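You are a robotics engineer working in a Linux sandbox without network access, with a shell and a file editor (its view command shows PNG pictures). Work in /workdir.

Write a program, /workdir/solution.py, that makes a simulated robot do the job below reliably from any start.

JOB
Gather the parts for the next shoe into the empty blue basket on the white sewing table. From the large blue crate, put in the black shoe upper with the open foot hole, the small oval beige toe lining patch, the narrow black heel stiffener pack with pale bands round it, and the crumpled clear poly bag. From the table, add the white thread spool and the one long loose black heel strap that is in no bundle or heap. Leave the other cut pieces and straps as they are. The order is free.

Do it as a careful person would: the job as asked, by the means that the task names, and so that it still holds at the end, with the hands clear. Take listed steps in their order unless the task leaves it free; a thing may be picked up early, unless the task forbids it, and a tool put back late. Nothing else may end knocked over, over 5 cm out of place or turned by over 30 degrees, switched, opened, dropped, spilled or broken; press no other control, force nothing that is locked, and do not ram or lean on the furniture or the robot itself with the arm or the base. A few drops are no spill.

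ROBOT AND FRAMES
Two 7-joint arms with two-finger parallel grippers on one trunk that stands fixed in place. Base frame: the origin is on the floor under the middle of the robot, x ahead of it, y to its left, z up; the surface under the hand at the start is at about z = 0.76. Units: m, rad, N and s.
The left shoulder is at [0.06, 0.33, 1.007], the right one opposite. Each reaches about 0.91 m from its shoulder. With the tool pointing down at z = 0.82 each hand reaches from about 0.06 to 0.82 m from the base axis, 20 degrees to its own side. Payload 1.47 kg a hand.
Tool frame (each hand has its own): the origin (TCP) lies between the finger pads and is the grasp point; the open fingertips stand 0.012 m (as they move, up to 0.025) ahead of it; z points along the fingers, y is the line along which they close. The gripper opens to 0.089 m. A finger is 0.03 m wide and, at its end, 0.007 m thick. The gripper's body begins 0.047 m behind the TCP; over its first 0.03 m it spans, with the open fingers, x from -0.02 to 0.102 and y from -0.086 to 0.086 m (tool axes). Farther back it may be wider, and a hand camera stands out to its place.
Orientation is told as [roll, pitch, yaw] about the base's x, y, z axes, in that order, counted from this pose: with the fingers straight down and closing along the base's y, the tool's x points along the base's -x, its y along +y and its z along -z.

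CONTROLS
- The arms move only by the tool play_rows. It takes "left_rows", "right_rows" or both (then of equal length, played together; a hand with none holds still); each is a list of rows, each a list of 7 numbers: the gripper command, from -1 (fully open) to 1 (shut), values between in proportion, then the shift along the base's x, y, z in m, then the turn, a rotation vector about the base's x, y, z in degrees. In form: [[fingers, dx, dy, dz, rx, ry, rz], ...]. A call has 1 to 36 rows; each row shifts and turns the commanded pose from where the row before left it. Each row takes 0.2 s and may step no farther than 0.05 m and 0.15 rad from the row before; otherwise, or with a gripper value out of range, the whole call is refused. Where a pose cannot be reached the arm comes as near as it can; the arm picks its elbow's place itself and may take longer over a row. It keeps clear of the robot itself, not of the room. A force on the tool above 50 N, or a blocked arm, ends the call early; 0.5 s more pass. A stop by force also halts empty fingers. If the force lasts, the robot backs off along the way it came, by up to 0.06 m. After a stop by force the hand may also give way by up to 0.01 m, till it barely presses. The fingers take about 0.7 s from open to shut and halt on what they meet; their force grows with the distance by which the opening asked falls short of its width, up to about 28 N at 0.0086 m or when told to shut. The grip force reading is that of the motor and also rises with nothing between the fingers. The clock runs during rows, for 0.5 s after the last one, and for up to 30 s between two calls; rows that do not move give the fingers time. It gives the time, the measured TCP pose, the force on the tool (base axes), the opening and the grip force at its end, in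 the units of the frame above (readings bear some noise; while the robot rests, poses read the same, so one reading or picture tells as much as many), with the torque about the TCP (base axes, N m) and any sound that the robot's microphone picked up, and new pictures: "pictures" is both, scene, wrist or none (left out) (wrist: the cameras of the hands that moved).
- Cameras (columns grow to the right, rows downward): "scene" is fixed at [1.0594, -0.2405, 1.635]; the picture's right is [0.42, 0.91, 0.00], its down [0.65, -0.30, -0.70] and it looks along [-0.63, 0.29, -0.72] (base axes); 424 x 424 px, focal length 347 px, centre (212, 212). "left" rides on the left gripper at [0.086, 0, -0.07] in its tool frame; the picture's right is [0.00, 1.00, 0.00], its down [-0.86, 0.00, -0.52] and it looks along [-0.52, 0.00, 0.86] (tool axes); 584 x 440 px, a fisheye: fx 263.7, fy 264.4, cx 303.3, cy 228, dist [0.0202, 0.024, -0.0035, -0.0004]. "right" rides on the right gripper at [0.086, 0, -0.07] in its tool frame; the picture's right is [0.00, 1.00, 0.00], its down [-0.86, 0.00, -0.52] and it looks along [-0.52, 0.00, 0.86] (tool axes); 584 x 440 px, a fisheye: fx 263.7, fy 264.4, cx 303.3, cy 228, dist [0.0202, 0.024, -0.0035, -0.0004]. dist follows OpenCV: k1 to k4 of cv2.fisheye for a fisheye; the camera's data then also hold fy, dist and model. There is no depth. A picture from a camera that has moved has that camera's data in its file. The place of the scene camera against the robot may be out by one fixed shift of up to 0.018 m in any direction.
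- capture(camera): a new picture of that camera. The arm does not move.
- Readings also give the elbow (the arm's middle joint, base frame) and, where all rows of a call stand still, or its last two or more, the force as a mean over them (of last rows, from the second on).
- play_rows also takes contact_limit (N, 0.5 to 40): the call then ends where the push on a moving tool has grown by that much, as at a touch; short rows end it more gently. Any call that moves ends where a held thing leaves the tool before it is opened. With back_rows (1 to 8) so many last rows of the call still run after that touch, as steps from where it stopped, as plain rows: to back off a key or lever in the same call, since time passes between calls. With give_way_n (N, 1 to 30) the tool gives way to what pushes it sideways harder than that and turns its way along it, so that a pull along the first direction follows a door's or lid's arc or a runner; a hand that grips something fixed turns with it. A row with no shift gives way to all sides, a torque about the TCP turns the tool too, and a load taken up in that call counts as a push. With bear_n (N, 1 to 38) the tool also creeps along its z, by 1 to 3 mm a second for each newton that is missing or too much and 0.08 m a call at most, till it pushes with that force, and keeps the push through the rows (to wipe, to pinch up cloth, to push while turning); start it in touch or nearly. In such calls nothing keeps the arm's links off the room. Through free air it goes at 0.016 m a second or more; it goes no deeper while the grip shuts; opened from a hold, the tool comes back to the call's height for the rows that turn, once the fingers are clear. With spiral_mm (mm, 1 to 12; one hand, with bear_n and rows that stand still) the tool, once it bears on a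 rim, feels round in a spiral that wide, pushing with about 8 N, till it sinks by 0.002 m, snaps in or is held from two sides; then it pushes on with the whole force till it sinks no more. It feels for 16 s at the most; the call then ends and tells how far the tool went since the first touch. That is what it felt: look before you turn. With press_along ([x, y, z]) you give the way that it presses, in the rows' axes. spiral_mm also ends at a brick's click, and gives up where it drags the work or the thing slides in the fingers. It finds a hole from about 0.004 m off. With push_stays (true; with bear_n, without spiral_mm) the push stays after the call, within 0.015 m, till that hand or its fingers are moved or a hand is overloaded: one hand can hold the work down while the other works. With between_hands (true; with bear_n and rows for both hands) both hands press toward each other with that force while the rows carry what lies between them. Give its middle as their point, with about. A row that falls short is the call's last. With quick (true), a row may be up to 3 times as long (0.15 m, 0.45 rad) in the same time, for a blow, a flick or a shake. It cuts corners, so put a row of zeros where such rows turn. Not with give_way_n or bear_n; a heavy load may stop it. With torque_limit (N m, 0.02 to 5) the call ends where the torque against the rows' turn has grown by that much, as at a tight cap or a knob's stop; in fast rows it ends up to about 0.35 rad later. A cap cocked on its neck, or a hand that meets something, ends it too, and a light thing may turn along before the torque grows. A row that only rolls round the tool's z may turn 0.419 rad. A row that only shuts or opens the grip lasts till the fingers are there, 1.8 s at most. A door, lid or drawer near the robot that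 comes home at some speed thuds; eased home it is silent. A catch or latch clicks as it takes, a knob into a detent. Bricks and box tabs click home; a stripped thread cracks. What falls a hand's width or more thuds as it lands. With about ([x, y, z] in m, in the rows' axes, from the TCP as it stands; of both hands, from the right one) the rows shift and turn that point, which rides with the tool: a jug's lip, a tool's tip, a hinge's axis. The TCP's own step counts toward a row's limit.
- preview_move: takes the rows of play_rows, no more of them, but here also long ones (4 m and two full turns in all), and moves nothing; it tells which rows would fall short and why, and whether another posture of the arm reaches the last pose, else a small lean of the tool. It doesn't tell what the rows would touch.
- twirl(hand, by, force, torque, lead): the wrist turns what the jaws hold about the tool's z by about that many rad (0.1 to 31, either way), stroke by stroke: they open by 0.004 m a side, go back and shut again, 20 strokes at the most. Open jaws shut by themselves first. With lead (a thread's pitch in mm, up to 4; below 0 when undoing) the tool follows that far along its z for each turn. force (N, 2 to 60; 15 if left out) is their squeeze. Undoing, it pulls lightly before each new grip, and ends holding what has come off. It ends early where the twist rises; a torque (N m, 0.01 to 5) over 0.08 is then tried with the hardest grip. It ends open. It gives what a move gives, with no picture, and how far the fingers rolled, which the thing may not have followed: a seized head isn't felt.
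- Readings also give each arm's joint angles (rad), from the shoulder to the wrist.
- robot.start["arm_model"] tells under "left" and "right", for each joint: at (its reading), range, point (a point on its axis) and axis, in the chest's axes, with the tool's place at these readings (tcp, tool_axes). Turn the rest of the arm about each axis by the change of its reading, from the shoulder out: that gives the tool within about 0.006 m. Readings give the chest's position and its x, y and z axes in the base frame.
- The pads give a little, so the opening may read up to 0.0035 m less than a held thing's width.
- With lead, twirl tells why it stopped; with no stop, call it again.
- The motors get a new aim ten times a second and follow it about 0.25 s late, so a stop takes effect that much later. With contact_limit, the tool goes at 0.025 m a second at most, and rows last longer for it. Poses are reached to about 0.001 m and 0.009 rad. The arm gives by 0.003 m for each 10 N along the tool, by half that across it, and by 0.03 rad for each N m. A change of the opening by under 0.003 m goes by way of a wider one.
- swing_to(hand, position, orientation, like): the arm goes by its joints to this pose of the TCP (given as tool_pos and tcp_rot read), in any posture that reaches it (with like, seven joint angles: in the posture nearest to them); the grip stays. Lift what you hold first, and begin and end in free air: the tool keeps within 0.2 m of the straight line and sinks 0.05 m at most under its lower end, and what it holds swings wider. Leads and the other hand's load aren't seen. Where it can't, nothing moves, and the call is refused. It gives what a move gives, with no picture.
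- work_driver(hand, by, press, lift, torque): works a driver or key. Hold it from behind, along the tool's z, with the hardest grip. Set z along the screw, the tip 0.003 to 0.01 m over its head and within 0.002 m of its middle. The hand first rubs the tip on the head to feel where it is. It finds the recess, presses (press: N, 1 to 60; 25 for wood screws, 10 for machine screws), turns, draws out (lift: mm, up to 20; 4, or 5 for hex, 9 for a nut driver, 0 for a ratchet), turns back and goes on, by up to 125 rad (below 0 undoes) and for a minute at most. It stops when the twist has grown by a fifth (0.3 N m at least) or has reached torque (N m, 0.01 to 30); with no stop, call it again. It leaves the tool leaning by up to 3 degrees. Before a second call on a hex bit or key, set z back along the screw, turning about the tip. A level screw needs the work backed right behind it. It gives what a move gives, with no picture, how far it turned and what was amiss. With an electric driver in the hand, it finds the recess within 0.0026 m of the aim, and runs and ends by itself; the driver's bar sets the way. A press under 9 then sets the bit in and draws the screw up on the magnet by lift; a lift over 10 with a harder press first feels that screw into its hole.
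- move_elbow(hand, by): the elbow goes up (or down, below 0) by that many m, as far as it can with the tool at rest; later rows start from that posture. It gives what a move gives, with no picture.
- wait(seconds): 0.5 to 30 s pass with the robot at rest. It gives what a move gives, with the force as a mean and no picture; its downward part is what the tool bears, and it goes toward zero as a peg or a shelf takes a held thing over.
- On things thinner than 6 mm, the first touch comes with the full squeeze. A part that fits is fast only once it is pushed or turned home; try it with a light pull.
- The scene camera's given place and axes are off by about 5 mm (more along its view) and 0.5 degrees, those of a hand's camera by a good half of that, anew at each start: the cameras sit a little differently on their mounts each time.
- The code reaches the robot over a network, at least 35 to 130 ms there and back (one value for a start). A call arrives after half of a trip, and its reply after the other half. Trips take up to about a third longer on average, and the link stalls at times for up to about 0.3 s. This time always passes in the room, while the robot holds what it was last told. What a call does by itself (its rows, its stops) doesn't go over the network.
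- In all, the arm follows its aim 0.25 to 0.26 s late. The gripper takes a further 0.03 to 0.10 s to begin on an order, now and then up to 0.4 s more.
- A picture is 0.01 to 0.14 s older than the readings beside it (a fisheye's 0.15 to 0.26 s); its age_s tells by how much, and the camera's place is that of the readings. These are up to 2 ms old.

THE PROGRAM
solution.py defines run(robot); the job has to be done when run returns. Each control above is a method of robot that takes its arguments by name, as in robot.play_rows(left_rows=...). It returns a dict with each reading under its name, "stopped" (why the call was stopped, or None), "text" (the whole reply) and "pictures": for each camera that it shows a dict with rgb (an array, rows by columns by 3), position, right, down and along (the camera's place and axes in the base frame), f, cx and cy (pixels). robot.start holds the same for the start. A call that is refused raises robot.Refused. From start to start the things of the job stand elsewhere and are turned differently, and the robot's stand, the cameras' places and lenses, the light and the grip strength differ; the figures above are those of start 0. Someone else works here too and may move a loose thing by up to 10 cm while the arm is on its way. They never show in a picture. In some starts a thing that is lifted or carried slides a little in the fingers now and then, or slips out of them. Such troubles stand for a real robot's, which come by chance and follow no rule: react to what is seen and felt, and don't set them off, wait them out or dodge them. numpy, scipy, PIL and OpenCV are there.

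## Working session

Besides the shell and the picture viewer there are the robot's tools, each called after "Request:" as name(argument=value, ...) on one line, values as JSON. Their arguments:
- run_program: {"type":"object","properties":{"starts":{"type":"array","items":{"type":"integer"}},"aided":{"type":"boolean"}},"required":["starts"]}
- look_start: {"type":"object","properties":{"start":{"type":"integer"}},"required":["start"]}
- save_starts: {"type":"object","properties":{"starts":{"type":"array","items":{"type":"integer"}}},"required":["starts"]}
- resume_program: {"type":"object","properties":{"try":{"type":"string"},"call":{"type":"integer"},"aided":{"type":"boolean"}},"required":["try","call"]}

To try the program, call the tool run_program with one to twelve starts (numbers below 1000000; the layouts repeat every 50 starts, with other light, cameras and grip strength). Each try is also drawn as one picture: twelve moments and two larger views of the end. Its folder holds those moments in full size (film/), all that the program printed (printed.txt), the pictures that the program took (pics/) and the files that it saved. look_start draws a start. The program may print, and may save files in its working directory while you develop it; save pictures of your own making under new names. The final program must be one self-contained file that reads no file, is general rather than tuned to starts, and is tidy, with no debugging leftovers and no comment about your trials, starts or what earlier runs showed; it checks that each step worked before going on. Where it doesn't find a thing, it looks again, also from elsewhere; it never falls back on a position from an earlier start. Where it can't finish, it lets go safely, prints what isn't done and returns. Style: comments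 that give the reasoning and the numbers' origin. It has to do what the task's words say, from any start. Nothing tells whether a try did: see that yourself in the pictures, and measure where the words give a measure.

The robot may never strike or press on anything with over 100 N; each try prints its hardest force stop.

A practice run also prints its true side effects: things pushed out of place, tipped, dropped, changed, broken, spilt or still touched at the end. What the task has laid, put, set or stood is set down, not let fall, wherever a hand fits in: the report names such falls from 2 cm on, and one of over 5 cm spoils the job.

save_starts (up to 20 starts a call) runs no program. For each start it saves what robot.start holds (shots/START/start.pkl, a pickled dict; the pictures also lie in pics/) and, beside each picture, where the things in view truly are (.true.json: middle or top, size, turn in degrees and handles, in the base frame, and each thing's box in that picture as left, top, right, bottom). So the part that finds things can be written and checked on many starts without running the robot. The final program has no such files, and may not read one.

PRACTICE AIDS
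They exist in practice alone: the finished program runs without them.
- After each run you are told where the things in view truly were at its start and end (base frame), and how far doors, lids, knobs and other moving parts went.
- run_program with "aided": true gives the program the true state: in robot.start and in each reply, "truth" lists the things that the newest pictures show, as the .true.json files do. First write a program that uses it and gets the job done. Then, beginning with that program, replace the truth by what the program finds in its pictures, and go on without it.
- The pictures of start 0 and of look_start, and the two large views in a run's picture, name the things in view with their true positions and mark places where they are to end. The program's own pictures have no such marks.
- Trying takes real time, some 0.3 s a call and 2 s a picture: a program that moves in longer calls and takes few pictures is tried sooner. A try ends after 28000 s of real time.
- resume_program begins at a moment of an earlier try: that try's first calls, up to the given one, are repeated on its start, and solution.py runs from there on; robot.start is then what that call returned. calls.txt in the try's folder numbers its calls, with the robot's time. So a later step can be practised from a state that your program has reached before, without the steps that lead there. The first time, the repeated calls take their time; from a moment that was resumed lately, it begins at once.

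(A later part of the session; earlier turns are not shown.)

```bash
cd /workdir && ls runs; ls runs/011_start3 runs/011_start3/film; cut -c1-230 runs/011_start3/log.txt | head -90
```

```text
003_start0
004_start0
005_start0
006_start0
007_start104
007_start113
007_start122
007_start155
007_start158
007_start162
007_start52
007_start53
007_start60
007_start65
007_start71
007_start78
008_start0
008_start15
008_start22
008_start3
009_start1
009_start15
009_start2
009_start22
009_start4
009_start5
009_start6
009_start7
010_start2
010_start7
011_start10
011_start18
011_start21
011_start3
011_start59
011_start63
011_start77
011_start8
runs/011_start3:
calls.txt
film
film.png
log.txt
pics
printed.txt
solution.py
truth.jsonl

runs/011_start3/film:
00_0s.png
01_20s.png
02_37s.png
03_61s.png
04_82s.png
05_102s.png
06_125s.png
07_147s.png
08_183s.png
09_230s.png
10_272s.png
11_320s.png
4.5 swin r 0  [ 0.3394 -0.3784  1.2255] [  0. -27.  69.] F [0.1, 0.0, -0.3] gap 0.0889 0.1 q [-2.1 -0.9  0.6  1.7  0.9  2.5  0.8] 
8.2 swin l 0  [0.5998 0.0299 1.0003] [ -0.  -0. 151.] F [0.6, -0.1, 0.7] gap 0.0887 0.0 q [ 0.5  0.5  0.   1.2 -0.   1.4  0. ] 
9.0 play l 1 {'pictures': 'wrist'} [0.5999 0.0302 1.0002] [ -0.  -0. 151.] F [0.2, 0.0, 0.4] gap 0.0887 0.0 q [ 0.5  0.5  0.   1.2 -0.   1.4  0. ] 
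== white thread spool Seen(centre=array([ 0.766, -0.023]), angle=1.3439035240356338, length=0.041, width=0.041, base=0.76, top=0.812)
11.5 play l 7  [ 0.7682 -0.0228  0.9247] [  0.  24. 160.] F [-0.4, -0.4, 1.5] gap 0.0887 0.3 q [ 0.5  1.  -0.   0.9 -0.   0.9  0.1] 
12.3 play l 1 {'pictures': 'wrist'} [ 0.7675 -0.0225  0.922 ] [  0.  24. 160.] F [-0.3, 0.6, -0.5] gap 0.0887 0.1 q [ 0.5  1.  -0.   0.9 -0.   0.9  0.1] 
   close Seen(centre=array([ 0.766, -0.023]), angle=1.3439035240356338, length=0.041, width=0.041, base=0.76, top=0.812)
13.9 play l 4  [ 0.767  -0.0233  0.8442] [  0.  24. 160.] F [1.3, -0.3, -0.7] gap 0.0747 0.2 q [ 0.5  1.  -0.   1.  -0.   0.7  0.2] 
16.7 play l 11 {'contact_limit': 4} [ 0.7671 -0.0228  0.7913] [  0.  24. 160.] F [0.3, -0.7, -0.5] gap 0.0747 0.0 q [ 0.5  1.1 -0.   1.  -0.   0.6  0.2] 
18.4 play l 1  [ 0.7669 -0.0227  0.7917] [  0.  24. 160.] F [0.1, -0.1, -0.1] gap 0.0403 28.1 q [ 0.5  1.1 -0.   1.  -0.   0.6  0.2] 
20.2 play l 5  [ 0.7668 -0.0227  0.8517] [  0.  24. 160.] F [0.2, -0.1, 0.3] gap 0.0403 28.0 q [ 0.5  1.  -0.   1.  -0.   0.7  0.2] 
23.6 play l 12  [ 0.5644 -0.0298  0.9596] [   0.   24. -160.] F [-0.5, -0.1, -0.2] gap 0.04 26.4 q [ 1.   0.4 -0.3  1.7 -0.3  0.9  1.2] 
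24.5 play l 1 {'pictures': 'wrist'} [ 0.5644 -0.0298  0.9595] [   0.   24. -160.] F [-0.4, 0.0, -1.5] gap 0.04 26.9 q [ 1.   0.4 -0.3  1.7 -0.3  0.9  1.2] 
   basket [ 0.464 -0.059] -3.0
26.7 play l 6  [ 0.5649 -0.0304  0.831 ] [   0.   24. -160.] F [-0.3, 0.7, -0.2] gap 0.04 26.4 q [ 1.   0.6 -0.3  1.8 -0.3  0.6  1.3] 
28.9 play l 10 {'contact_limit': 2} [ 0.5657 -0.031   0.8002] [   0.   24. -160.] F [-0.6, 0.8, -0.4] gap 0.04 26.5 q [ 1.   0.6 -0.3  1.8 -0.3  0.6  1.4] stopped in row 8 (left hand): the force on the tool changed by as much as w
30.5 play l 4  [ 0.5657 -0.031   0.8002] [   0.   24. -160.] F [0.4, 0.1, -0.4] gap 0.0549 0.0 q [ 1.   0.6 -0.3  1.8 -0.3  0.6  1.4] 
32.3 play l 6  [ 0.5654 -0.0308  0.8751] [   0.   24. -160.] F [0.5, -0.5, -0.2] gap 0.0549 0.0 q [ 1.   0.5 -0.3  1.8 -0.3  0.7  1.3] 
34.5 play l 8  [ 0.4348 -0.0658  1.0003] [   0.   -0. -168.] F [0.1, -0.3, -0.1] gap 0.0886 0.1 q [ 1.   0.2 -0.2  1.6  0.   1.3  1. ] 
35.5 play l 1 {'pictures': 'wrist'} [ 0.4348 -0.066   1.0002] [   0.   -0. -168.] F [-0.4, 0.0, -0.4] gap 0.0886 0.0 q [ 1.   0.2 -0.2  1.6  0.   1.3  1. ] 
   -> [0.099 0.033] {'centre': [0.565, -0.031, 0.79], 'size': [0.041, 0.041, 0.052], 'yaw': 28.0, 'tilt': 0, 'foot_top_z': [0.764, 0.816]}
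37.4 play l 6  [0.5997 0.032  0.9997] [ -0.  -0. 151.] F [0.0, 0.0, -0.7] gap 0.0886 0.0 q [ 0.6  0.5 -0.2  1.2  0.1  1.4 -0. ] 
38.2 play l 1 {'pictures': 'wrist'} [0.5995 0.0318 1.    ] [ -0.  -0. 151.] F [-0.1, -0.3, 0.8] gap 0.0886 0.0 q [ 0.6  0.5 -0.2  1.2  0.1  1.4 -0. ] 
== long loose heel strap Seen(centre=array([ 0.666, -0.054]), angle=0.11710874722119476, length=0.15954672241210938, width=0.01711724281311035, base=0.76, top=0.767)
41.1 swin l 0  [0.334  0.3454 1.2348] [  0. -32. -72.] F [0.5, 0.1, 0.6] gap 0.0886 0.1 q [-0.6 -0.6 -0.   1.9  0.6  1.9  1.5] 
44.7 swin r 0  [ 0.7268 -0.0469  0.9988] [  -2.   14. -174.] F [-0.7, 0.3, -0.8] gap 0.0889 0.1 q [ 0.4  0.8 -0.1  0.9  0.   1.2  0.3] 
46.1 play r 4  [ 0.727  -0.0466  0.878 ] [   0.    8. -173.] F [0.1, 0.0, -0.2] gap 0.0889 0.0 q [ 0.4  0.9 -0.1  0.9  0.   1.1  0.3] 
46.9 play r 1 {'pictures': 'wrist'} [ 0.7271 -0.0469  0.8776] [   0.    8. -173.] F [1.0, 0.8, 0.1] gap 0.0889 0.2 q [ 0.4  0.9 -0.1  0.9  0.   1.1  0.3] 
   close Seen(centre=array([ 0.666, -0.054]), angle=0.11710874722119476, length=0.15954672241210938, width=0.01711724281311035, base=0.76, top=0.767)
48.4 play r 3  [ 0.7282 -0.0473  0.8056] [   0.    8. -173.] F [0.8, -0.8, -0.1] gap 0.0349 0.1 q [ 0.4  1.  -0.1  1.   0.   1.   0.3] 
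50.2 play r 8 {'contact_limit': 3} [ 0.7271 -0.0467  0.7866] [   0.    8. -173.] F [-0.1, -0.3, 0.3] gap 0.0349 0.0 q [ 0.4  1.  -0.1  1.   0.   0.9  0.3] stopped in row 6 (right hand): the force on the tool changed by as much as 
53.0 play r 6 {'bear_n': 3} [ 0.728  -0.0468  0.7866] [   0.    8. -173.] F [-1.3, 0.9, 3.8] gap 0.0064 28.2 q [ 0.4  1.  -0.   1.   0.   1.   0.3] 
55.8 play r 10  [ 0.7984 -0.0468  0.8444] [  -4.   21. -174.] F [0.9, 0.0, -0.1] gap 0.0064 27.9 q [ 0.4  1.1 -0.   0.9  0.   0.8  0.3] 
59.7 play r 15  [ 0.4785 -0.0882  1.0551] [ -1.  10. 177.] F [-0.6, 0.1, 0.9] gap 0.0 21.4 q [ 0.6 -0.1 -0.   2.  -0.1  1.1  0.6] stopped in row 15 (right hand): the held thing left the tool; the commanded pose is now the measured
60.9 play r 1  [ 0.4802 -0.088   1.0539] [ -1.  10. 177.] F [-0.2, 0.1, -0.2] gap 0.0346 0.0 q [ 0.6 -0.1 -0.   2.  -0.1  1.1  0.6] 
62.1 play r 3  [ 0.4342 -0.0593  0.9966] [   0.   -0. -179.] F [0.4, 0.0, 0.5] gap 0.089 0.0 q [ 0.6 -0.   0.   2.  -0.   1.2  0.6] 
62.9 play r 1 {'pictures': 'wrist'} [ 0.4347 -0.0594  0.9971] [   0.   -0. -179.] F [-0.4, 0.2, -0.9] gap 0.089 0.0 q [ 0.6 -0.   0.   2.   0.   1.2  0.6] 
   -> [0.199 0.02 ] {'centre': [0.592, -0.075, 0.763], 'corners': [[0.669, -0.072, 0.762], [0.666, -0.063, 0.761], [0.515, -0.066, 0.767], [0.513, -0.083, 0.767]], 'top_z': 0.769}
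64.5 play r 5  [0.6012 0.0307 0.9992] [   0.   -0. -146.] F [-0.2, -0.3, 0.0] gap 0.089 0.1 q [ 0.6  0.7  0.1  1.  -0.   1.5  0. ] 
65.3 play r 1 {'pictures': 'wrist'} [0.601  0.0309 0.9984] [   0.   -0. -146.] F [0.1, -1.0, -0.6] gap 0.089 0.0 q [ 0.6  0.7  0.1  1.  -0.   1.5  0. ] 
== long loose heel strap Seen(centre=array([ 0.592, -0.075]), angle=0.07039631081233806, length=0.15638734436035157, width=0.01681721878051758, base=0.76, top=0.769)
69.0 play r 10  [ 0.6254 -0.0716  0.8785] [  -0.  -16. -176.] F [0.1, 0.1, 0.2] gap 0.089 0.1 q [ 0.4  0.9 -0.   0.9  0.1  1.6  0.3] 
69.9 play r 1 {'pictures': 'wrist'} [ 0.6254 -0.0716  0.8784] [  -0.  -16. -176.] F [-0.1, 0.8, -0.8] gap 0.089 0.0 q [ 0.4  0.9 -0.   0.9  0.1  1.6  0.3] 
   close Seen(centre=array([ 0.592, -0.075]), angle=0.07039631081233806, length=0.15638734436035157, width=0.01681721878051758, base=0.76, top=0.769)
71.6 play r 3  [ 0.6261 -0.0715  0.8088] [  -0.  -16. -176.] F [0.3, 0.4, 0.0] gap 0.0349 0.0 q [ 0.4  1.  -0.   1.   0.1  1.4  0.3] 
73.5 play r 8 {'contact_limit': 3} [ 0.6261 -0.0724  0.7878] [  -0.  -16. -176.] F [0.8, -0.9, 0.1] gap 0.0349 0.4 q [ 0.4  1.  -0.   1.1  0.1  1.4  0.3] stopped in row 6 (right hand): the force on the tool changed by as much as w
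76.0 play r 6 {'bear_n': 3} [ 0.6261 -0.0723  0.7881] [  -0.  -16. -176.] F [-0.3, -1.1, 2.6] gap 0.0069 27.2 q [ 0.4  1.  -0.   1.1  0.1  1.4  0.3] 
78.8 play r 10  [ 0.6967 -0.0714  0.8458] [  -4.   -5. -175.] F [-0.8, 1.3, 0.4] gap 0.0069 28.0 q [ 0.4  1.  -0.   0.8  0.1  1.4  0.3] 
82.2 play r 13  [ 0.3782 -0.0893  1.0192] [  0. -16. 170.] F [1.2, -0.2, -0.3] gap 0.0069 28.7 q [ 0.5 -0.1  0.1  2.   0.2  1.5  0.7] 
83.9 play r 1 {'pictures': 'wrist'} [ 0.3781 -0.0898  1.0196] [  0. -16. 170.] F [1.0, -0.3, -0.1] gap 0.0069 27.9 q [ 0.5 -0.1  0.1  2.   0.2  1.5  0.7] 
   basket [ 0.292 -0.06 ] -17.0
85.2 play r 3  [ 0.2761 -0.0952  1.033 ] [ -1. -15. 163.] F [9.6, 0.9, 17.0] gap 0.0031 28.1 q [ 0.5 -0.5  0.1  2.3  0.3  1.5  0.9] 
87.1 play r 9  [ 0.2949 -0.0902  0.9331] [ -2. -13. 164.] F [3.1, -0.5, 2.9] gap 0.0008 27.1 q [ 0.5 -0.3  0.1  2.5  0.3  1.1  0.8] stopped in row 7 (right hand): the force on the tool passed its limit at 69 N (the readings are fr
89.5 play r 18  [ 0.4723 -0.0803  1.0481] [ -3.  -9. 172.] F [0.3, -0.6, -2.8] gap 0.0 22.0 q [0.4 0.1 0.1 1.7 0.1 1.5 0.6] stopped in row 10 (right hand): the held thing left the tool; the commanded pose is now the measured one
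90.8 play r 1  [ 0.4711 -0.0795  1.0503] [ -4.  -9. 172.] F [-0.1, 0.6, 0.1] gap 0.0347 0.0 q [0.4 0.1 0.1 1.7 0.1 1.5 0.6] 
92.6 play r 6  [ 0.261  -0.0649  1.0017] [   0.    0. -170.] F [0.0, 0.8, -0.8] gap 0.089 0.0 q [ 0.6 -0.5  0.3  2.4  0.1  1.2  0.6] 
93.3 play r 1 {'pictures': 'wrist'} [ 0.2611 -0.0648  1.0028] [  -0.    0. -170.] F [0.2, -0.5, 0.1] gap 0.089 0.0 q [ 0.6 -0.5  0.3  2.4  0.1  1.2  0.6] 
   -> [ 0.193 -0.058] {'centre': [0.497, -0.08, 0.765], 'corners': [[0.57, -0.098, 0.77], [0.424, -0.06, 0.767], [0.422, -0.077, 0.767], [0.57, -0.098, 0.77]], 'top_z': 0.77}
95.8 play r 9  [0.599  0.0325 1.0028] [  -0.    0. -147.] F [1.7, 0.4, -0.3] gap 0.089 0.1 q [ 0.5  0.7  0.2  1.  -0.1  1.5  0.1] 
96.5 play r 1 {'pictures': 'wrist'} [0.5985 0.0327 1.0023] [  -0.    0. -147.] F [-0.6, 0.2, 0.1] gap 0.089 0.0 q [ 0.5  0.7  0.2  1.  -0.1  1.5  0.1] 
== long loose heel strap Seen(centre=array([ 0.497, -0.08 ]), angle=2.8869679549253715, length=0.15086419677734375, width=0.016955652236938477, base=0.76, top=0.77)
99.9 play r 12  [ 0.527  -0.0847  0.8826] [ -0. -16. 165.] F [0.5, -0.5, 0.2] gap 0.089 0.0 q [0.4 0.4 0.1 1.7 0.2 1.2 0.6] 
100.7 play r 1 {'pictures': 'wrist'} [ 0.5268 -0.0851  0.8821] [ -0. -16. 165.] F [-0.6, 0.0, 0.8] gap 0.089 0.1 q [0.4 0.4 0.1 1.7 0.2 1.2 0.6] 
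   close Seen(centre=array([ 0.497, -0.08 ]), angle=2.8869679549253715, length=0.15086419677734375, width=0.016955652236938477, base=0.76, top=0.77)
102.1 play r 3  [ 0.5257 -0.086   0.8117] [ -0. -16. 166.] F [0.2, 1.1, -0.5] gap 0.0349 0.1 q [0.4 0.5 0.1 1.8 0.2 1.1 0.6] 
104.2 play r 8 {'contact_limit': 3} [ 0.5264 -0.0863  0.788 ] [ -0. -16. 165.] F [-0.5, 0.1, 0.2] gap 0.0349 0.2 q [0.4 0.6 0.  1.8 0.2 1.  0.6] stopped in row 7 (right hand): the force on the tool changed by as much as was asked;
106.7 play r 6 {'bear_n': 3} [ 0.5263 -0.0874  0.788 ] [ -0. -16. 165.] F [0.4, -0.8, 3.7] gap 0.0072 27.9 q [0.4 0.6 0.  1.8 0.2 1.  0.6] 
109.5 play r 10  [ 0.5959 -0.0862  0.8463] [ -0. -16. 165.] F [0.1, -1.0, 0.3] gap 0.0072 27.9 q [0.3 0.7 0.  1.4 0.1 1.3 0.6] 
112.9 play r 13  [ 0.2923 -0.0555  1.0185] [  0. -16. 180.] F [1.8, -1.0, 1.1] gap 0.0055 28.2 q [ 0.5 -0.2  0.2  2.1  0.2  1.5  0.7] 
113.8 play r 1 {'pictures': 'wrist'} [ 0.2925 -0.0548  1.0191] [  -0.  -16. -180.] F [1.3, -0.8, 1.7] gap 0.0052 28.1 q [ 0.5 -0.2  0.2  2.1  0.2  1.5  0.7] 
   basket [ 0.255 -0.041] 4.0
114.9 play r 2  [ 0.2488 -0.0728  1.0227] [  -1.  -15. -176.] F [5.6, 1.7, 9.7] gap 0.0024 27.6 q [ 0.6 -0.4  0.2  2.2  0.3  1.5  0.6] 
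116.1 play r 9  [ 0.2673 -0.0678  1.0111] [  -3.  -11. -177.] F [4.4, 0.0, 6.5] gap 0.0024 27.8 q [ 0.5 -0.4  0.2  2.3  0.3  1.4  0.6] stopped in row 3 (right hand): the force on the tool passed its limit at 74 N (the readings are
119.4 play r 14  [ 0.526  -0.0873  0.8946] [  0. -16. 166.] F [0.7, 0.3, 1.3] gap 0.0024 27.7 q [0.4 0.4 0.1 1.7 0.2 1.3 0.6] stopped in row 14 (right hand): the force on the tool passed its limit at 50 N (the readings are from af
120.6 play r 1  [ 0.5259 -0.0869  0.8946] [  0. -17. 166.] F [-0.1, -0.1, 2.1] gap 0.0343 0.0 q [0.4 0.4 0.1 1.7 0.2 1.3 0.6] 
121.8 play r 3  [ 0.5252 -0.0853  0.9602] [  0. -17. 166.] F [-0.3, -0.7, 0.1] gap 0.0343 0.0 q [0.3 0.4 0.1 1.5 0.2 1.5 0.6] 
124.7 play r 8  [ 0.2261 -0.0478  0.9981] [   0.   -0. -166.] F [0.0, 0.3, -0.6] gap 0.0888 0.1 q [ 0.6 -0.5  0.3  2.4  0.2  1.2  0.6] 
125.5 play r 1 {'pictures': 'wrist'} [ 0.2261 -0.0478  0.9981] [   0.   -0. -166.] F [0.2, 0.1, 0.6] gap 0.0888 0.0 q [ 0.6 -0.5  0.3  2.4  0.2  1.2  0.6] 
   -> [ 0.19  -0.031] {'centre': [0.55, -0.1, 0.766], 'corners': [[0.609, -0.091, 0.765], [0.609, -0.091, 0.765], [0.48, -0.109, 0.767], [0.483, -0.126, 0.767]], 'top_z': 0.779}
128.1 play r 10  [0.599  0.0306 0.9992] [   0.   -0. -146.] F [0.4, 0.5, -0.9] gap 0.0888 0.0 q [ 0.5  0.7  0.2  1.  -0.1  1.5  0.1] 
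129.1 play r 1 {'pictures': 'wrist'} [0.5991 0.0301 0.9987] [   0.   -0. -146.] F [0.1, 0.7, 0.1] gap 0.0888 0.0 q [ 0.5  0.7  0.2  1.  -0.1  1.5  0.1] 
== long loose heel strap Seen(centre=array([ 0.55, -0.1 ]), angle=0.1746722085244441, length=0.13016520690917968, width=0.01726267623901367, base=0.76, top=0.779)
131.7 play r 8  [ 0.5709 -0.0964  0.8882] [   0.  -17. -170.] F [0.1, -0.7, -0.9] gap 0.0888 0.0 q [ 0.3  0.6  0.1  1.4 -0.   1.4  0.3] 
132.5 play r 1 {'pictures': 'wrist'} [ 0.5713 -0.0963  0.8881] [   0.  -17. -170.] F [-0.5, -0.1, -0.2] gap 0.0888 0.1 q [ 0.3  0.6  0.1  1.4 -0.   1.4  0.3] 
   close Seen(centre=array([ 0.55, -0.1 ]), angle=0.1746722085244441, length=0.13016520690917968, width=0.01726267623901367, base=0.76, top=0.779)
134.2 play r 3  [ 0.5729 -0.0971  0.8168] [   0.  -17. -170.] F [-0.3, 0.2, -0.4] gap 0.0351 0.0 q [ 0.3  0.7  0.1  1.4 -0.   1.3  0.2] 
136.4 play r 10 {'contact_limit': 3} [ 0.5729 -0.096   0.7879] [   0.  -17. -170.] F [-0.6, -0.3, 1.5] gap 0.0351 0.2 q [ 0.3  0.8  0.1  1.5 -0.   1.2  0.2] stopped in row 8 (right hand): the force on the tool changed by as much a
139.0 play r 6 {'bear_n': 3} [ 0.5726 -0.0952  0.7885] [   0.  -16. -170.] F [-0.2, -0.7, 4.5] gap 0.0029 28.1 q [ 0.3  0.7  0.1  1.5 -0.   1.2  0.2] 
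141.8 play r 10  [ 0.6427 -0.0956  0.8454] [   0.  -17. -170.] F [0.3, -0.6, -1.0] gap 0.0029 27.9 q [ 0.3  1.   0.1  0.9 -0.   1.6  0.2] 
145.0 play r 12  [ 0.3504 -0.1086  0.9985] [   0.  -16. -178.] F [-1.1, -0.4, -2.5] gap 0.0023 27.8 q [ 0.4 -0.2  0.2  2.1  0.2  1.4  0.5] 
```

```bash
cd /workdir && cut -c1-260 runs/011_start18/log.txt | head -60; echo; cut -c1-260 runs/011_start59/log.txt | head -24
```

```text
4.1 swin r 0  [ 0.3161 -0.6716  1.2222] [  0. -25.  82.] F [-0.5, 1.2, -0.1] gap 0.0889 0.1 q [-0.6  0.5 -1.1  0.8  0.8  2.5  0.5] 
7.6 swin l 0  [0.6002 0.0294 1.0001] [  0.   0. 151.] F [-0.1, -0.3, 0.3] gap 0.0887 0.0 q [ 0.5  0.5  0.   1.2 -0.   1.4  0. ] 
8.3 play l 1 {'pictures': 'wrist'} [0.6    0.0295 1.    ] [  0.   0. 151.] F [0.4, 0.6, -0.5] gap 0.0887 0.1 q [ 0.5  0.5  0.   1.2 -0.   1.4  0. ] 
== white thread spool Seen(centre=array([0.58 , 0.032]), angle=0.5759586531581288, length=0.041, width=0.041, base=0.76, top=0.812)
12.7 swin l 0  [0.3085 0.3398 1.2542] [  0. -41. -85.] F [0.6, 0.1, 0.0] gap 0.0887 0.0 q [-0.1 -0.5 -0.3  1.8  0.6  2.   1.4] 
14.8 swin r 0  [ 0.5197 -0.4981  1.0309] [  6. -37. 156.] F [1.1, -0.2, 0.1] gap 0.0889 0.1 q [-0.3  0.7 -0.1  0.8 -0.   2.2  0. ] stopped (right hand): the force on the tool passed its limit at 50 N (the readings are from after the stop); the commanded pose i
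15.8 play r 1  [ 0.521  -0.4967  1.03  ] [  5. -36. 157.] F [-0.9, 0.2, -1.1] gap 0.0748 0.1 q [-0.3  0.7 -0.1  0.8 -0.   2.2  0. ] 
16.7 play r 1  [ 0.5213 -0.4962  1.0305] [  5. -35. 157.] F [-0.1, 0.2, -0.8] gap 0.0748 0.0 q [-0.3  0.7 -0.1  0.9 -0.   2.2  0. ] 
19.3 swin r 0  [ 0.3329 -0.3543  0.9992] [ -0.   0. 173.] F [0.2, -0.5, 0.2] gap 0.0748 0.1 q [-0.1 -0.7 -0.   2.6  0.   1.3  0. ] 
20.2 play r 1 {'pictures': 'wrist'} [ 0.3332 -0.3544  0.9994] [ -0.   0. 173.] F [-0.2, -0.6, 0.6] gap 0.0885 0.1 q [-0.1 -0.7 -0.   2.6  0.   1.3  0. ] 
   -> [ 0.435 -0.101] {'centre': [0.58, 0.032, 0.786], 'size': [0.041, 0.041, 0.052], 'yaw': -57.0, 'tilt': 0, 'foot_top_z': [0.76, 0.812]}
24.0 play r 12  [0.5991 0.0294 1.0013] [   0.   -0. -147.] F [-0.4, -1.0, 0.6] gap 0.0885 0.0 q [ 0.4  0.7  0.3  1.  -0.2  1.5  0.1] 
24.8 play r 1 {'pictures': 'wrist'} [0.5995 0.0279 1.0014] [   0.   -0. -147.] F [0.9, 0.2, 0.3] gap 0.0885 0.1 q [ 0.4  0.7  0.3  1.  -0.2  1.5  0.1] 
== white thread spool Seen(centre=array([0.58 , 0.032]), angle=0.5759586531581288, length=0.041, width=0.041, base=0.76, top=0.812)
30.0 play r 9  [0.5781 0.0318 0.9229] [   0.   -8. -100.] F [-0.6, -0.3, -0.7] gap 0.0885 0.1 q [ 0.4  0.7  0.4  1.1 -0.4  1.4 -0.6] 
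31.5 play r 1 {'pictures': 'wrist'} [0.5789 0.0325 0.9231] [   0.   -8. -100.] F [0.6, 0.0, 0.0] gap 0.0885 0.1 q [ 0.4  0.7  0.4  1.1 -0.4  1.4 -0.6] 
   close Seen(centre=array([0.58 , 0.032]), angle=0.5759586531581288, length=0.041, width=0.041, base=0.76, top=0.812)
35.6 play r 4  [0.5805 0.0328 0.8436] [   0.   -8. -100.] F [0.5, -0.2, -0.2] gap 0.0749 0.0 q [ 0.4  0.8  0.4  1.2 -0.4  1.3 -0.6] 
38.4 play r 11 {'contact_limit': 4} [0.5799 0.0317 0.7909] [   0.   -8. -100.] F [-0.3, -0.2, -0.1] gap 0.0749 0.1 q [ 0.4  0.9  0.4  1.3 -0.4  1.1 -0.5] 
40.0 play r 1  [0.5797 0.0315 0.7909] [   0.   -8. -100.] F [-0.1, -1.0, 0.2] gap 0.0404 26.9 q [ 0.4  0.9  0.4  1.3 -0.4  1.1 -0.5] 
41.8 play r 5  [0.5797 0.0322 0.8517] [   0.   -8. -100.] F [-0.6, -0.4, -0.5] gap 0.0404 26.4 q [ 0.4  0.8  0.4  1.2 -0.4  1.3 -0.6] 
45.9 play r 17  [ 0.3005 -0.4459  0.9593] [   0.   -8. -120.] F [-0.2, 0.4, 0.7] gap 0.0404 26.8 q [-0.3 -0.7 -0.   2.7 -0.2  1.2 -1.3] 
46.7 play r 1 {'pictures': 'wrist'} [ 0.3009 -0.4454  0.9593] [  -0.   -8. -120.] F [-0.2, 0.9, -0.7] gap 0.0404 26.4 q [-0.3 -0.7 -0.   2.7 -0.2  1.2 -1.3] 
   basket [ 0.363 -0.358] 74.0
48.7 play r 6  [ 0.3032 -0.4455  0.8324] [  -0.   -8. -120.] F [-0.3, -0.2, -0.5] gap 0.0404 27.2 q [-0.3 -0.4 -0.   2.9 -0.2  0.7 -1.2] 
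51.1 play r 10 {'contact_limit': 2} [ 0.3024 -0.4455  0.7953] [  -0.   -8. -120.] F [0.3, 0.4, 0.6] gap 0.0404 26.4 q [-0.4 -0.3 -0.   2.9 -0.3  0.6 -1.2] stopped in row 9 (right hand): the force on the tool changed by as much as was asked; the commanded pose 
52.6 play r 4  [ 0.3025 -0.4455  0.7953] [  -0.   -8. -120.] F [-0.2, 0.0, 0.4] gap 0.0545 0.1 q [-0.4 -0.3 -0.   2.9 -0.3  0.6 -1.2] 
54.4 play r 6  [ 0.3019 -0.4447  0.8702] [   0.   -8. -120.] F [-0.1, 0.1, -0.2] gap 0.0545 0.1 q [-0.3 -0.6 -0.   2.8 -0.2  0.9 -1.3] 
56.5 play r 8  [ 0.3586 -0.3861  0.9998] [   0.    0. -100.] F [-0.1, -0.1, 0.8] gap 0.0887 0.0 q [-0.1 -0.6 -0.1  2.5 -0.   1.3 -1.5] 
57.2 play r 1 {'pictures': 'wrist'} [ 0.3586 -0.3861  0.9998] [   0.    0. -100.] F [-0.6, 0.2, 0.4] gap 0.0887 0.0 q [-0.1 -0.6 -0.1  2.5 -0.   1.3 -1.5] 
   -> [-0.1    0.034] {'centre': [0.303, -0.445, 0.79], 'size': [0.041, 0.041, 0.052], 'yaw': -77.0, 'tilt': 0, 'foot_top_z': [0.764, 0.816]}
60.4 play r 13  [0.6005 0.0312 1.0024] [   0.    0. -147.] F [0.5, 0.4, 1.2] gap 0.0887 0.0 q [ 0.4  0.7  0.3  1.  -0.2  1.5  0.1] 
61.2 play r 1 {'pictures': 'wrist'} [0.6002 0.0306 1.0013] [   0.    0. -146.] F [0.3, 0.0, 0.9] gap 0.0887 0.1 q [ 0.4  0.7  0.3  1.  -0.2  1.5  0.1] 
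== long loose heel strap Seen(centre=array([ 0.616, -0.054]), angle=0.11710875554357317, length=0.1605398712158203, width=0.01711724281311035, base=0.76, top=0.761)
63.5 play r 7  [ 0.6249 -0.0522  0.8711] [   0.    0. -173.] F [0.2, -0.1, 0.1] gap 0.0887 0.0 q [ 0.3  0.6  0.2  1.4 -0.2  1.1  0.4] 
64.3 play r 1 {'pictures': 'wrist'} [ 0.6248 -0.0522  0.8711] [   0.    0. -173.] F [0.3, 0.6, 0.2] gap 0.0887 0.0 q [ 0.3  0.6  0.2  1.4 -0.2  1.1  0.4] 
   close Seen(centre=array([ 0.616, -0.054]), angle=0.11710875554357317, length=0.1605398712158203, width=0.01711724281311035, base=0.76, top=0.761)
66.0 play r 3  [ 0.6255 -0.0529  0.7998] [   0.    0. -173.] F [-0.5, 0.5, 0.6] gap 0.0349 0.1 q [ 0.3  0.7  0.2  1.5 -0.2  0.9  0.5] 
67.7 play r 7 {'contact_limit': 3} [ 0.6264 -0.0529  0.7849] [   0.    0. -173.] F [-0.5, 0.2, 0.7] gap 0.0349 0.0 q [ 0.3  0.8  0.2  1.5 -0.2  0.9  0.5] stopped in row 6 (right hand): the force on the tool changed by as much as was asked; the commanded pose n
70.2 play r 6 {'bear_n': 3} [ 0.6263 -0.0526  0.7853] [   0.    0. -173.] F [-1.9, -1.1, 2.2] gap 0.0087 27.2 q [ 0.3  0.8  0.2  1.5 -0.2  0.9  0.5] 
71.9 play r 5  [ 0.6268 -0.0536  0.8446] [   0.    0. -173.] F [0.2, 0.4, -0.4] gap 0.0087 27.0 q [ 0.3  0.7  0.2  1.5 -0.2  1.   0.4] 
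76.1 play r 21  [ 0.4666 -0.2646  1.001 ] [ -0.   0. 113.] F [0.9, 0.0, -0.1] gap 0.0 22.1 q [ 0.1 -0.2  0.1  2.2  0.   1.2  1.3] stopped in row 18 (right hand): the held thing left the tool; the commanded pose is now the measured one
77.2 play r 1  [ 0.4669 -0.2634  1.0006] [ -0.   0. 113.] F [0.2, -0.6, 0.0] gap 0.0351 0.1 q [ 0.1 -0.2  0.1  2.2  0.   1.2  1.3] 
78.7 play r 4  [ 0.359  -0.3273  1.    ] [-0.  0. 98.] F [-1.0, 0.4, 0.2] gap 0.0886 0.0 q [ 0.  -0.6  0.   2.5  0.   1.3  1.4] 
79.5 play r 1 {'pictures': 'wrist'} [ 0.3591 -0.3271  0.9999] [-0.  0. 98.] F [0.3, -1.1, 0.1] gap 0.0886 0.0 q [ 0.  -0.6  0.   2.5  0.   1.3  1.4] 
   -> [ 0.129 -0.018] {'centre': [0.416, -0.239, 0.768], 'corners': [[0.492, -0.253, 0.781], [0.339, -0.216, 0.765], [0.338, -0.233, 0.765], [0.49, -0.262, 0.776]], 'top_z': 0.781}
82.2 swin r 0  [ 0.3165 -0.6711  1.2225] [ -0. -25.  82.] F [0.5, 1.0, 0.1] gap 0.0886 0.1 q [-0.6  0.5 -1.1  0.8  0.7  2.4  0.5] 
84.6 swin l 0  [0.6203 0.3595 0.9995] [ -0.   0. 180.] F [-0.7, 0.4, -0.2] gap 0.0887 0.0 q [-0.1  0.3  0.   1.6 -0.   1.3 -0.1] 
85.3 play l 1 {'pictures': 'wrist'} [0.62   0.3599 0.9996] [  -0.    0. -180.] F [0.1, 0.8, 0.6] gap 0.0887 0.1 q [-0.1  0.3  0.   1.6 -0.   1.3 -0.1] 
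== shoe upper Seen(centre=array([0.54   , 0.41975]), angle=np.float64(1.309285532572217), length=0.21, width=0.095, base=0.659, top=0.691)
88.6 play l 13  [0.57   0.3956 0.8034] [  -0.   -0. -119.] F [-0.5, -0.2, -0.3] gap 0.0887 0.0 q [-0.   0.4 -0.1  2.1  0.1  0.7  0.9] 
89.4 play l 1 {'pictures': 'wrist'} [0.5698 0.3953 0.8032] [   0.    0. -119.] F [0.0, -0.5, -0.4] gap 0.0887 0.1 q [-0.   0.4 -0.1  2.1  0.1  0.7  0.9] 
   close Seen(centre=array([0.54   , 0.41975]), angle=np.float64(1.309285532572217), length=0.21, width=0.095, base=0.659, top=0.691)
90.8 play l 3  [0.5692 0.3945 0.7282] [   0.    0. -119.] F [0.0, -0.9, 0.1] gap 0.0547 0.0 q [-0.   0.5 -0.1  2.1  0.1  0.5  0.9] 
93.7 play l 13 {'contact_limit': 3} [0.5695 0.393  0.6809] [   0.    0. -119.] F [0.8, -0.5, 1.1] gap 0.0547 0.2 q [-0.   0.7 -0.1  2.   0.1  0.4  0.9] stopped in row 12 (left hand): the force on the tool changed by as much as was asked; the commanded pose now
100.2 play l 6 {'bear_n': 2} [0.5692 0.3939 0.6836] [   0.    0. -119.] F [1.1, -0.4, 2.8] gap 0.0021 11.0 q [-0.   0.7 -0.1  2.   0.1  0.4  0.9] 
102.0 play l 5  [0.5692 0.3937 0.7418] [   0.    0. -119.] F [-0.1, 0.2, 0.2] gap 0.0021 4.0 q [-0.   0.5 -0.1  2.1  0.1  0.6  0.9] 
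109.8 play l 36  [ 0.3977 -0.2927  1.0587] [-15.  14.  68.] F [-0.5, -0.9, -0.1] gap 0.0021 3.4 q [ 0.8  0.6  0.5  1.1 -0.3  1.1 -0.7] 
110.8 play l 2  [ 0.3842 -0.3393  1.0575] [-19.  12.  58.] F [-0.6, 0.6, 0.1] gap 0.0021 2.9 q [ 0.9  0.8  0.5  0.8 -0.4  1.2 -0.8] 
111.6 play l 1 {'pictures': 'wrist'} [ 0.3844 -0.3391  1.0575] [-19.  12.  58.] F [0.8, 0.4, 0.4] gap 0.0021 3.9 q [ 0.9  0.8  0.5  0.9 -0.4  1.2 -0.8] 

4.2 swin r 0  [ 0.326  -0.6364  1.224 ] [  0. -26.  76.] F [-1.1, 0.1, -0.8] gap 0.0888 0.0 q [-0.2  0.5 -1.5  1.   0.8  2.4  0.6] 
7.8 swin l 0  [0.5998 0.0298 1.    ] [ -0.  -0. 151.] F [0.5, 0.2, 0.1] gap 0.0888 0.1 q [ 0.5  0.5 -0.   1.2  0.   1.4  0. ] 
8.6 play l 1 {'pictures': 'wrist'} [0.5998 0.0298 1.    ] [ -0.  -0. 151.] F [0.3, 0.1, -1.2] gap 0.0888 0.0 q [ 0.5  0.5 -0.   1.2  0.   1.4 -0. ] 
== white thread spool Seen(centre=array([ 0.576, -0.098]), angle=4.642575810304916, length=0.041, width=0.041, base=0.76, top=0.812)
13.1 swin l 0  [0.315  0.3402 1.2536] [  0. -41. -82.] F [-1.0, -0.5, -0.9] gap 0.0888 0.0 q [-0.2 -0.5 -0.3  1.8  0.6  2.   1.5] 
15.3 swin r 0  [ 0.5687 -0.4615  1.0236] [-14. -10. 152.] F [-0.8, -0.9, 0.6] gap 0.0888 0.0 q [-0.2  0.3 -0.3  1.5  0.3  1.5  0.1] stopped (right hand): the force on the tool passed its limit at 50 N (the readings are from after the stop); the commanded pose 
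16.4 play r 1  [ 0.5679 -0.4603  1.0224] [-14. -10. 152.] F [-0.4, 0.6, 0.0] gap 0.0749 0.0 q [-0.2  0.3 -0.3  1.5  0.3  1.5  0. ] 
18.2 swin r 0  [ 0.3747 -0.3137  0.9998] [  0.  -0. 166.] F [0.7, 0.5, 0.3] gap 0.0749 0.0 q [ 0.1 -0.6 -0.   2.5  0.   1.2  0.3] 
19.2 play r 1 {'pictures': 'wrist'} [ 0.3746 -0.3136  0.9995] [  0.   0. 166.] F [-0.4, -0.3, -0.5] gap 0.089 0.0 q [ 0.1 -0.6 -0.   2.5 -0.   1.2  0.3] 
   -> [-0.16  -0.232] {'centre': [0.576, -0.098, 0.786], 'size': [0.041, 0.041, 0.052], 'yaw': 176.0, 'tilt': 0, 'foot_top_z': [0.76, 0.812]}
22.1 play r 11  [0.5998 0.0292 0.9995] [   0.   -0. -147.] F [0.1, -0.2, 0.1] gap 0.089 0.2 q [ 0.5  0.7  0.2  1.  -0.2  1.5  0.1] 
22.9 play r 1 {'pictures': 'wrist'} [0.5992 0.0296 0.9997] [   0.   -0. -146.] F [-0.9, -0.2, -0.8] gap 0.089 0.0 q [ 0.5  0.7  0.2  1.  -0.2  1.5  0.1] 
== white thread spool Seen(centre=array([ 0.576, -0.098]), angle=4.642575810304916, length=0.041, width=0.041, base=0.76, top=0.812)
26.8 play r 5  [ 0.5751 -0.0967  0.9219] [  -0.   16. -140.] F [0.4, -0.2, 0.1] gap 0.089 0.1 q [ 0.1  0.2  0.3  2.   0.   0.7 -0.3] 
27.7 play r 1 {'pictures': 'wrist'} [ 0.5756 -0.0968  0.9219] [  -0.   16. -140.] F [-0.5, -0.6, 0.8] gap 0.089 0.1 q [ 0.1  0.2  0.3  2.   0.   0.7 -0.3] 
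   close Seen(centre=array([ 0.576, -0.098]), angle=4.642575810304916, length=0.041, width=0.041, base=0.76, top=0.812)
30.9 play r 4  [ 0.5752 -0.0988  0.8433] [  -0.   16. -140.] F [0.3, 1.5, 0.6] gap 0.075 0.0 q [ 0.2  0.3  0.3  2.1  0.   0.4 -0.3] 
33.7 play r 11 {'contact_limit': 4} [ 0.5773 -0.0976  0.7912] [  -0.   16. -140.] F [-1.1, 1.2, 0.4] gap 0.075 0.1 q [ 0.2  0.5  0.2  2.1 -0.   0.3 -0.3] 
35.4 play r 1  [ 0.5772 -0.0977  0.791 ] [  -0.   16. -140.] F [-0.1, 0.7, -0.2] gap 0.0405 28.2 q [ 0.2  0.5  0.2  2.1 -0.   0.3 -0.3] 
37.2 play r 5  [ 0.5768 -0.0964  0.8506] [  -0.   16. -140.] F [-0.5, -0.1, -0.6] gap 0.0405 27.6 q [ 0.2  0.3  0.3  2.1  0.   0.5 -0.3] 
39.8 play r 9  [ 0.495  -0.2836  0.9595] [  -0.   16. -140.] F [-0.4, -0.2, -0.5] gap 0.0398 27.1 q [-0.  -0.2  0.1  2.4  0.3  0.8 -0.8] 
40.8 play r 1 {'pictures': 'wrist'} [ 0.4951 -0.2839  0.9593] [  -0.   16. -140.] F [-0.3, -0.6, -0.1] gap 0.0398 26.9 q [-0.  -0.2  0.1  2.4  0.3  0.8 -0.8] 
   basket [ 0.404 -0.321] 177.0
42.8 play r 6  [ 0.4932 -0.2821  0.8328] [  -0.   16. -140.] F [0.2, -0.3, 0.1] gap 0.0398 26.7 q [ 0.   0.   0.1  2.5  0.4  0.4 -1. ] 
```

```bash
cd /workdir && ls runs/011_start3/pics | grep png | head -30 | tr '\n' ' '; cat dev/mont.py; python3 dev/mont.py viz/m.png 3 1.0 1.0 runs/011_start3/film/0[2-7]*.png; python3 -c "
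from PIL import Image;print(Image.open('viz/m.png').size)"
```

```text
000_left.png 000_right.png 000_scene.png 004_left.png 006_left.png 014_right.png 015_left.png 023_left.png 026_left.png 031_right.png 042_right.png 044_right.png 047_right.png 055_left.png 056_right.png 063_right.png 066_right.png 068_right.png 076_left.png 077_right.png 086_right.png 088_right.png 091_right.png 098_left.png 099_right.png 106_right.png 110_left.png 112_left.png 121_right.png 122_left.png import sys,cv2,numpy as np,glob
# usage: mont.py out cols scale gamma files...
out,cols,sc,gm=sys.argv[1],int(sys.argv[2]),float(sys.argv[3]),float(sys.argv[4])
ims=[]
for f in sys.argv[5:]:
    im=cv2.imread(f); im=(255*(im/255.)**gm).astype(np.uint8)
    im=cv2.resize(im,None,fx=sc,fy=sc,interpolation=cv2.INTER_CUBIC if sc>1 else cv2.INTER_AREA)
    cv2.putText(im,'/'.join(f.split('/')[-3:]).replace('/pics','').replace('.png',''),(3,14),0,0.5,(0,255,255),1); ims.append(im)
H=max(i.shape[0] for i in ims);W=max(i.shape[1] for i in ims)
ims=[np.pad(i,((0,H-i.shape[0]),(0,W-i.shape[1]),(0,0))) for i in ims]
while len(ims)%cols: ims.append(np.zeros_like(ims[0]))
cv2.imwrite(out,np.vstack([np.hstack(ims[r:r+cols]) for r in range(0,len(ims),cols)]))
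(1920, 800)
```

View /workdir/viz/m.png

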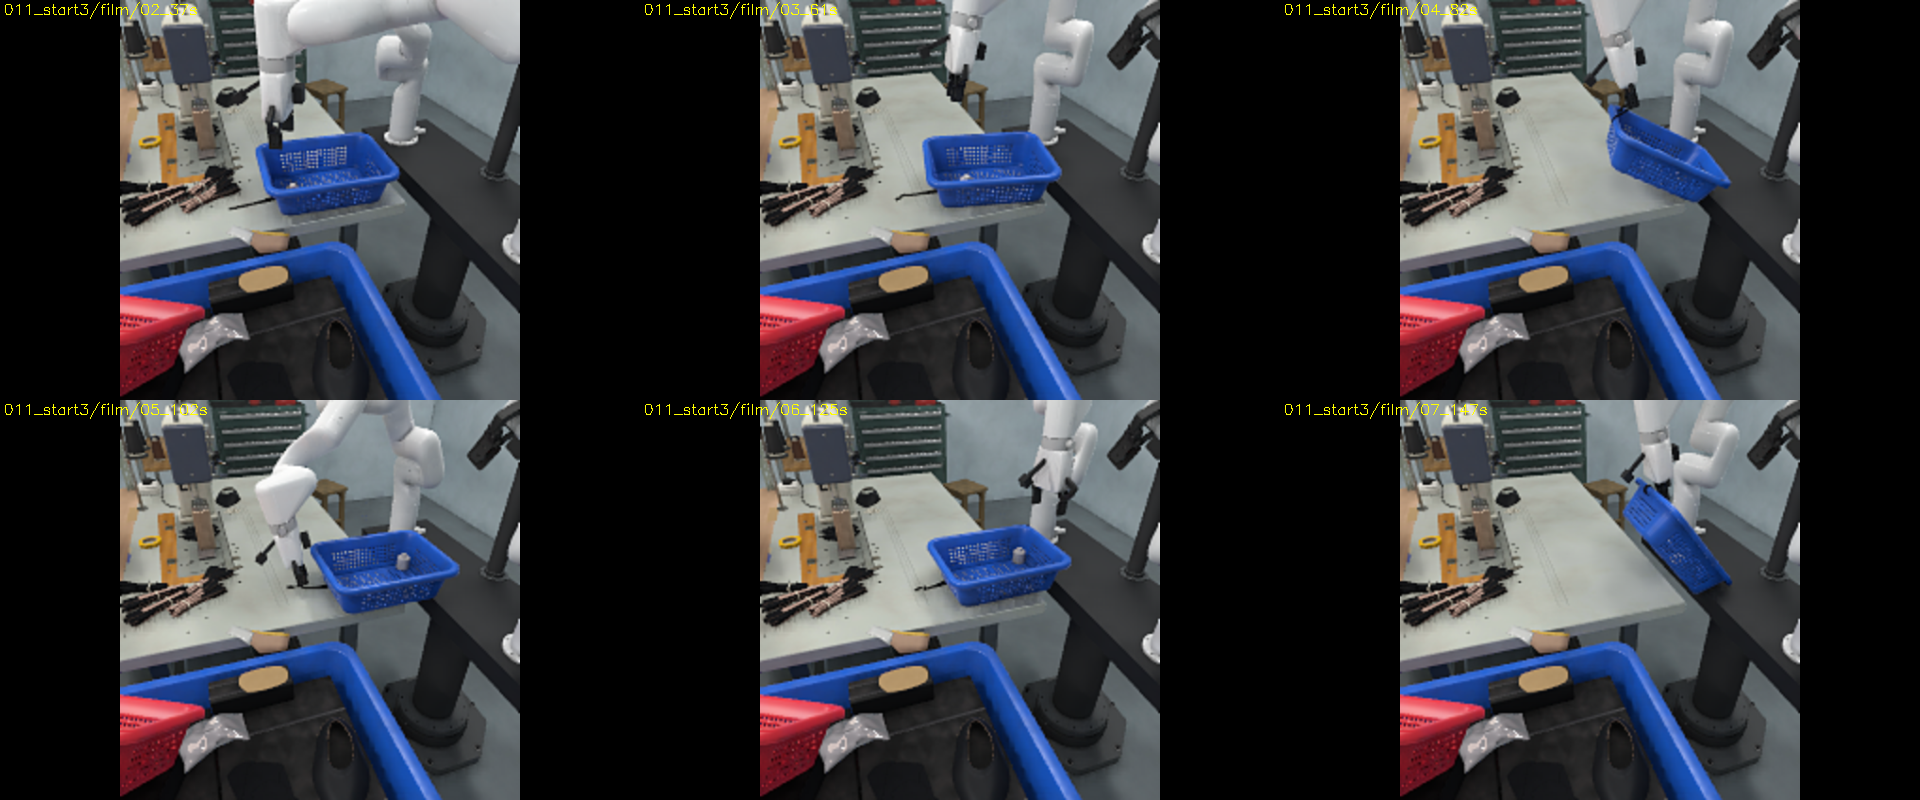

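```bash
cd /workdir && for d in runs/008_* runs/011_*; do echo $d; awk '/^== /{name=$2" "$3} /bear_n/{ if (match($0,/gap [0-9.]+ [0-9.]+/)) {printf "   %s: grip %s", name, substr($0,RSTART,RLENGTH); n=1; next}} n>0&&n<4&&/ play /{match($0,/gap [0-9.]+ [0-9.]+/); printf " | %s", substr($0,RSTART+4,RLENGTH-4); if ($0~/left the tool/) printf " LOST"; n++; if(n==4) printf "\n"}' $d/log.txt | grep -v "black heel"; done; cat runs/011_start18/printed.txt; tail -5 runs/011_start18/calls.txt | cut -c1-300
```

```text
runs/008_start0
   long loose: grip gap 0.0072 27.3 | 0.0072 27.8 | 0.0072 28.2 | 0.0889 0.0
   toe lining: grip gap 0.0023 28.2 | 0.0023 28.1 | 0.0023 28.4 | 0.0889 0.0
   shoe upper: grip gap 0.0015 27.9 | 0.0015 27.9 | 0.0015 27.7 | 0.0015 27.6
   empty poly: grip gap 0.0022 27.7 | 0.0022 27.8 | 0.0022 28.0 | 0.0889 0.0
runs/008_start15
   long loose: grip gap 0.0026 27.7 | 0.0026 28.3 | 0.0017 27.9 | 0.0886 0.0
   toe lining: grip gap 0.0001 21.4 | 0.05 0.0 | 0.05 0.1 | 0.05 0.0
   toe lining: grip gap 0.0024 7.0 | 0.0024 7.2 | 0.0024 6.2 | 0.0881 0.1
   shoe upper: grip gap 0.0014 27.5 | 0.0014 28.2 | 0.0014 28.0 | 0.0014 28.2
   empty poly: grip gap 0.0021 3.7 | 0.0021 3.1 | 0.0021 2.5 | 0.0881 0.0
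runs/008_start22
   long loose: grip gap 0.0025 27.4 | 0.0025 28.2 | 0.0025 28.2 | 0.0888 0.0
   toe lining: grip gap 0.0 20.8 | 0.0502 0.1 | 0.0502 0.1 | 0.0502 0.1
   toe lining: grip gap 0.002 28.0 | 0.002 28.5 | 0.002 27.3 | 0.0888 0.0
   shoe upper: grip gap 0.0016 24.8 | 0.0016 27.3 | 0.0016 27.2 | 0.0016 27.8
   empty poly: grip gap 0.0026 4.3 | 0.0026 3.9 | 0.0025 2.8 | 0.0888 0.0
runs/008_start3
   long loose: grip gap 0.0025 27.6 | 0.0025 27.9 | 0.0021 27.6 | 0.0888 0.1
   toe lining: grip gap 0.0 21.2 | 0.0501 0.1 | 0.0501 0.0 | 0.0501 0.1
   toe lining: grip gap 0.002 27.9 | 0.002 27.7 | 0.002 28.3 | 0.0491 0.1
runs/011_start10
   long loose: grip gap 0.0018 28.0 | 0.0018 28.5 | 0.0018 28.3 | 0.0018 27.9
   shoe upper: grip gap 0.0016 27.8 | 0.0016 27.8 | 0.0016 27.4 | 0.0016 27.8
   empty poly: grip gap 0.0018 27.8 | 0.0018 28.1 | 0.0018 28.1 | 0.0018 28.1
runs/011_start18
   long loose: grip gap 0.0087 27.2 | 0.0087 27.0 | 0.0 22.1 LOST | 0.0351 0.1
   shoe upper: grip gap 0.0021 11.0 | 0.0021 4.0 | 0.0021 3.4 | 0.0021 2.9
   empty poly: grip gap 0.0172 10.4 | 0.0703 0.1 | 0.0703 0.1 | 0.0887 0.0
   empty poly: grip gap 0.0015 26.4 | 0.0015 26.8 | 0.0015 27.2 | 0.0015 27.0
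runs/011_start21
   long loose: grip gap 0.003 27.5 | 0.003 27.8 | 0.0023 28.3 | 0.0023 27.8
   shoe upper: grip gap 0.0016 25.0 | 0.0016 27.4 | 0.0016 27.8 | 0.0016 28.0
   empty poly: grip gap 0.003 4.1 | 0.0024 3.4 | 0.0016 28.0 | 0.0016 27.9
runs/011_start3
   long loose: grip gap 0.0064 28.2 | 0.0064 27.9 | 0.0 21.4 LOST | 0.0346 0.0
   long loose: grip gap 0.0069 27.2 | 0.0069 28.0 | 0.0069 28.7 | 0.0069 27.9
   long loose: grip gap 0.0072 27.9 | 0.0072 27.9 | 0.0055 28.2 | 0.0052 28.1
   long loose: grip gap 0.0029 28.1 | 0.0029 27.9 | 0.0023 27.8 | 0.0023 27.8
   shoe upper: grip gap 0.0015 25.0 | 0.0015 18.1 | 0.0015 17.7 | 0.0015 17.6
   empty poly: grip gap 0.0016 27.5 | 0.0016 28.4 | 0.0016 27.7 | 0.0016 28.1
runs/011_start59
   long loose: grip gap 0.0085 27.4 | 0.0085 27.7 | 0.0085 28.2 | 0.0085 28.2
   shoe upper: grip gap 0.0014 26.1 | 0.0014 27.1 | 0.0014 26.7 | 0.0014 26.6
   empty poly: grip gap 0.0016 27.4 | 0.0016 28.3 | 0.0016 27.8 | 0.0016 27.4
runs/011_start63
   long loose: grip gap 0.007 27.1 | 0.007 27.9 | 0.007 27.7 | 0.007 28.1
   shoe upper: grip gap 0.0015 28.3 | 0.0547 0.1 | 0.0547 0.0 | 0.0886 0.1
   shoe upper: grip gap 0.0016 25.0 | 0.0016 18.7 | 0.0016 19.1 | 0.0016 19.5
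   empty poly: grip gap 0.0017 27.8 | 0.0017 27.9 | 0.0017 28.2 | 0.0017 28.3
runs/011_start77
   long loose: grip gap 0.0089 20.1 | 0.0089 19.4 | 0.008 20.1 | 0.008 20.1
   shoe upper: grip gap 0.002 17.0 | 0.0018 20.1 | 0.0018 20.2 | 0.0018 20.4
   empty poly: grip gap 0.0016 20.0 | 0.0016 20.1 | 0.0016 19.8 | 0.0016 20.2
runs/011_start8
   long loose: grip gap 0.0081 27.8 | 0.0076 27.9 | 0.0076 27.7 | 0.0076 28.3
   shoe upper: grip gap 0.0016 27.6 | 0.0016 27.3 | 0.0016 27.6 | 0.0016 28.1
   empty poly: grip gap 0.0018 28.5 | 0.0018 27.9 | 0.0018 27.7 | 0.0018 28.3
white thread spool: stopped (right hand): the force on the tool passed its limit at 50 N (the readings are from after the stop); the commanded pose is now the measured one
long loose heel strap: stopped in row 18 (right hand): the held thing left the tool; the commanded pose is now the measured one
toe lining patch: no arm can take it from there to the basket
toe lining patch: no arm can take it from there to the basket
toe lining patch: no arm can take it from there to the basket
toe lining patch: no arm can take it from there to the basket
empty poly bag: stopped in row 1 (left hand): the held thing left the tool; the commanded pose is now the measured one
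Not in the basket: toe lining patch
wall 694
122 271.5 s play_rows
123 273.5 s play_rows
124 275.2 s play_rows
125 276.5 s play_rows
126 277.3 s play_rows
```

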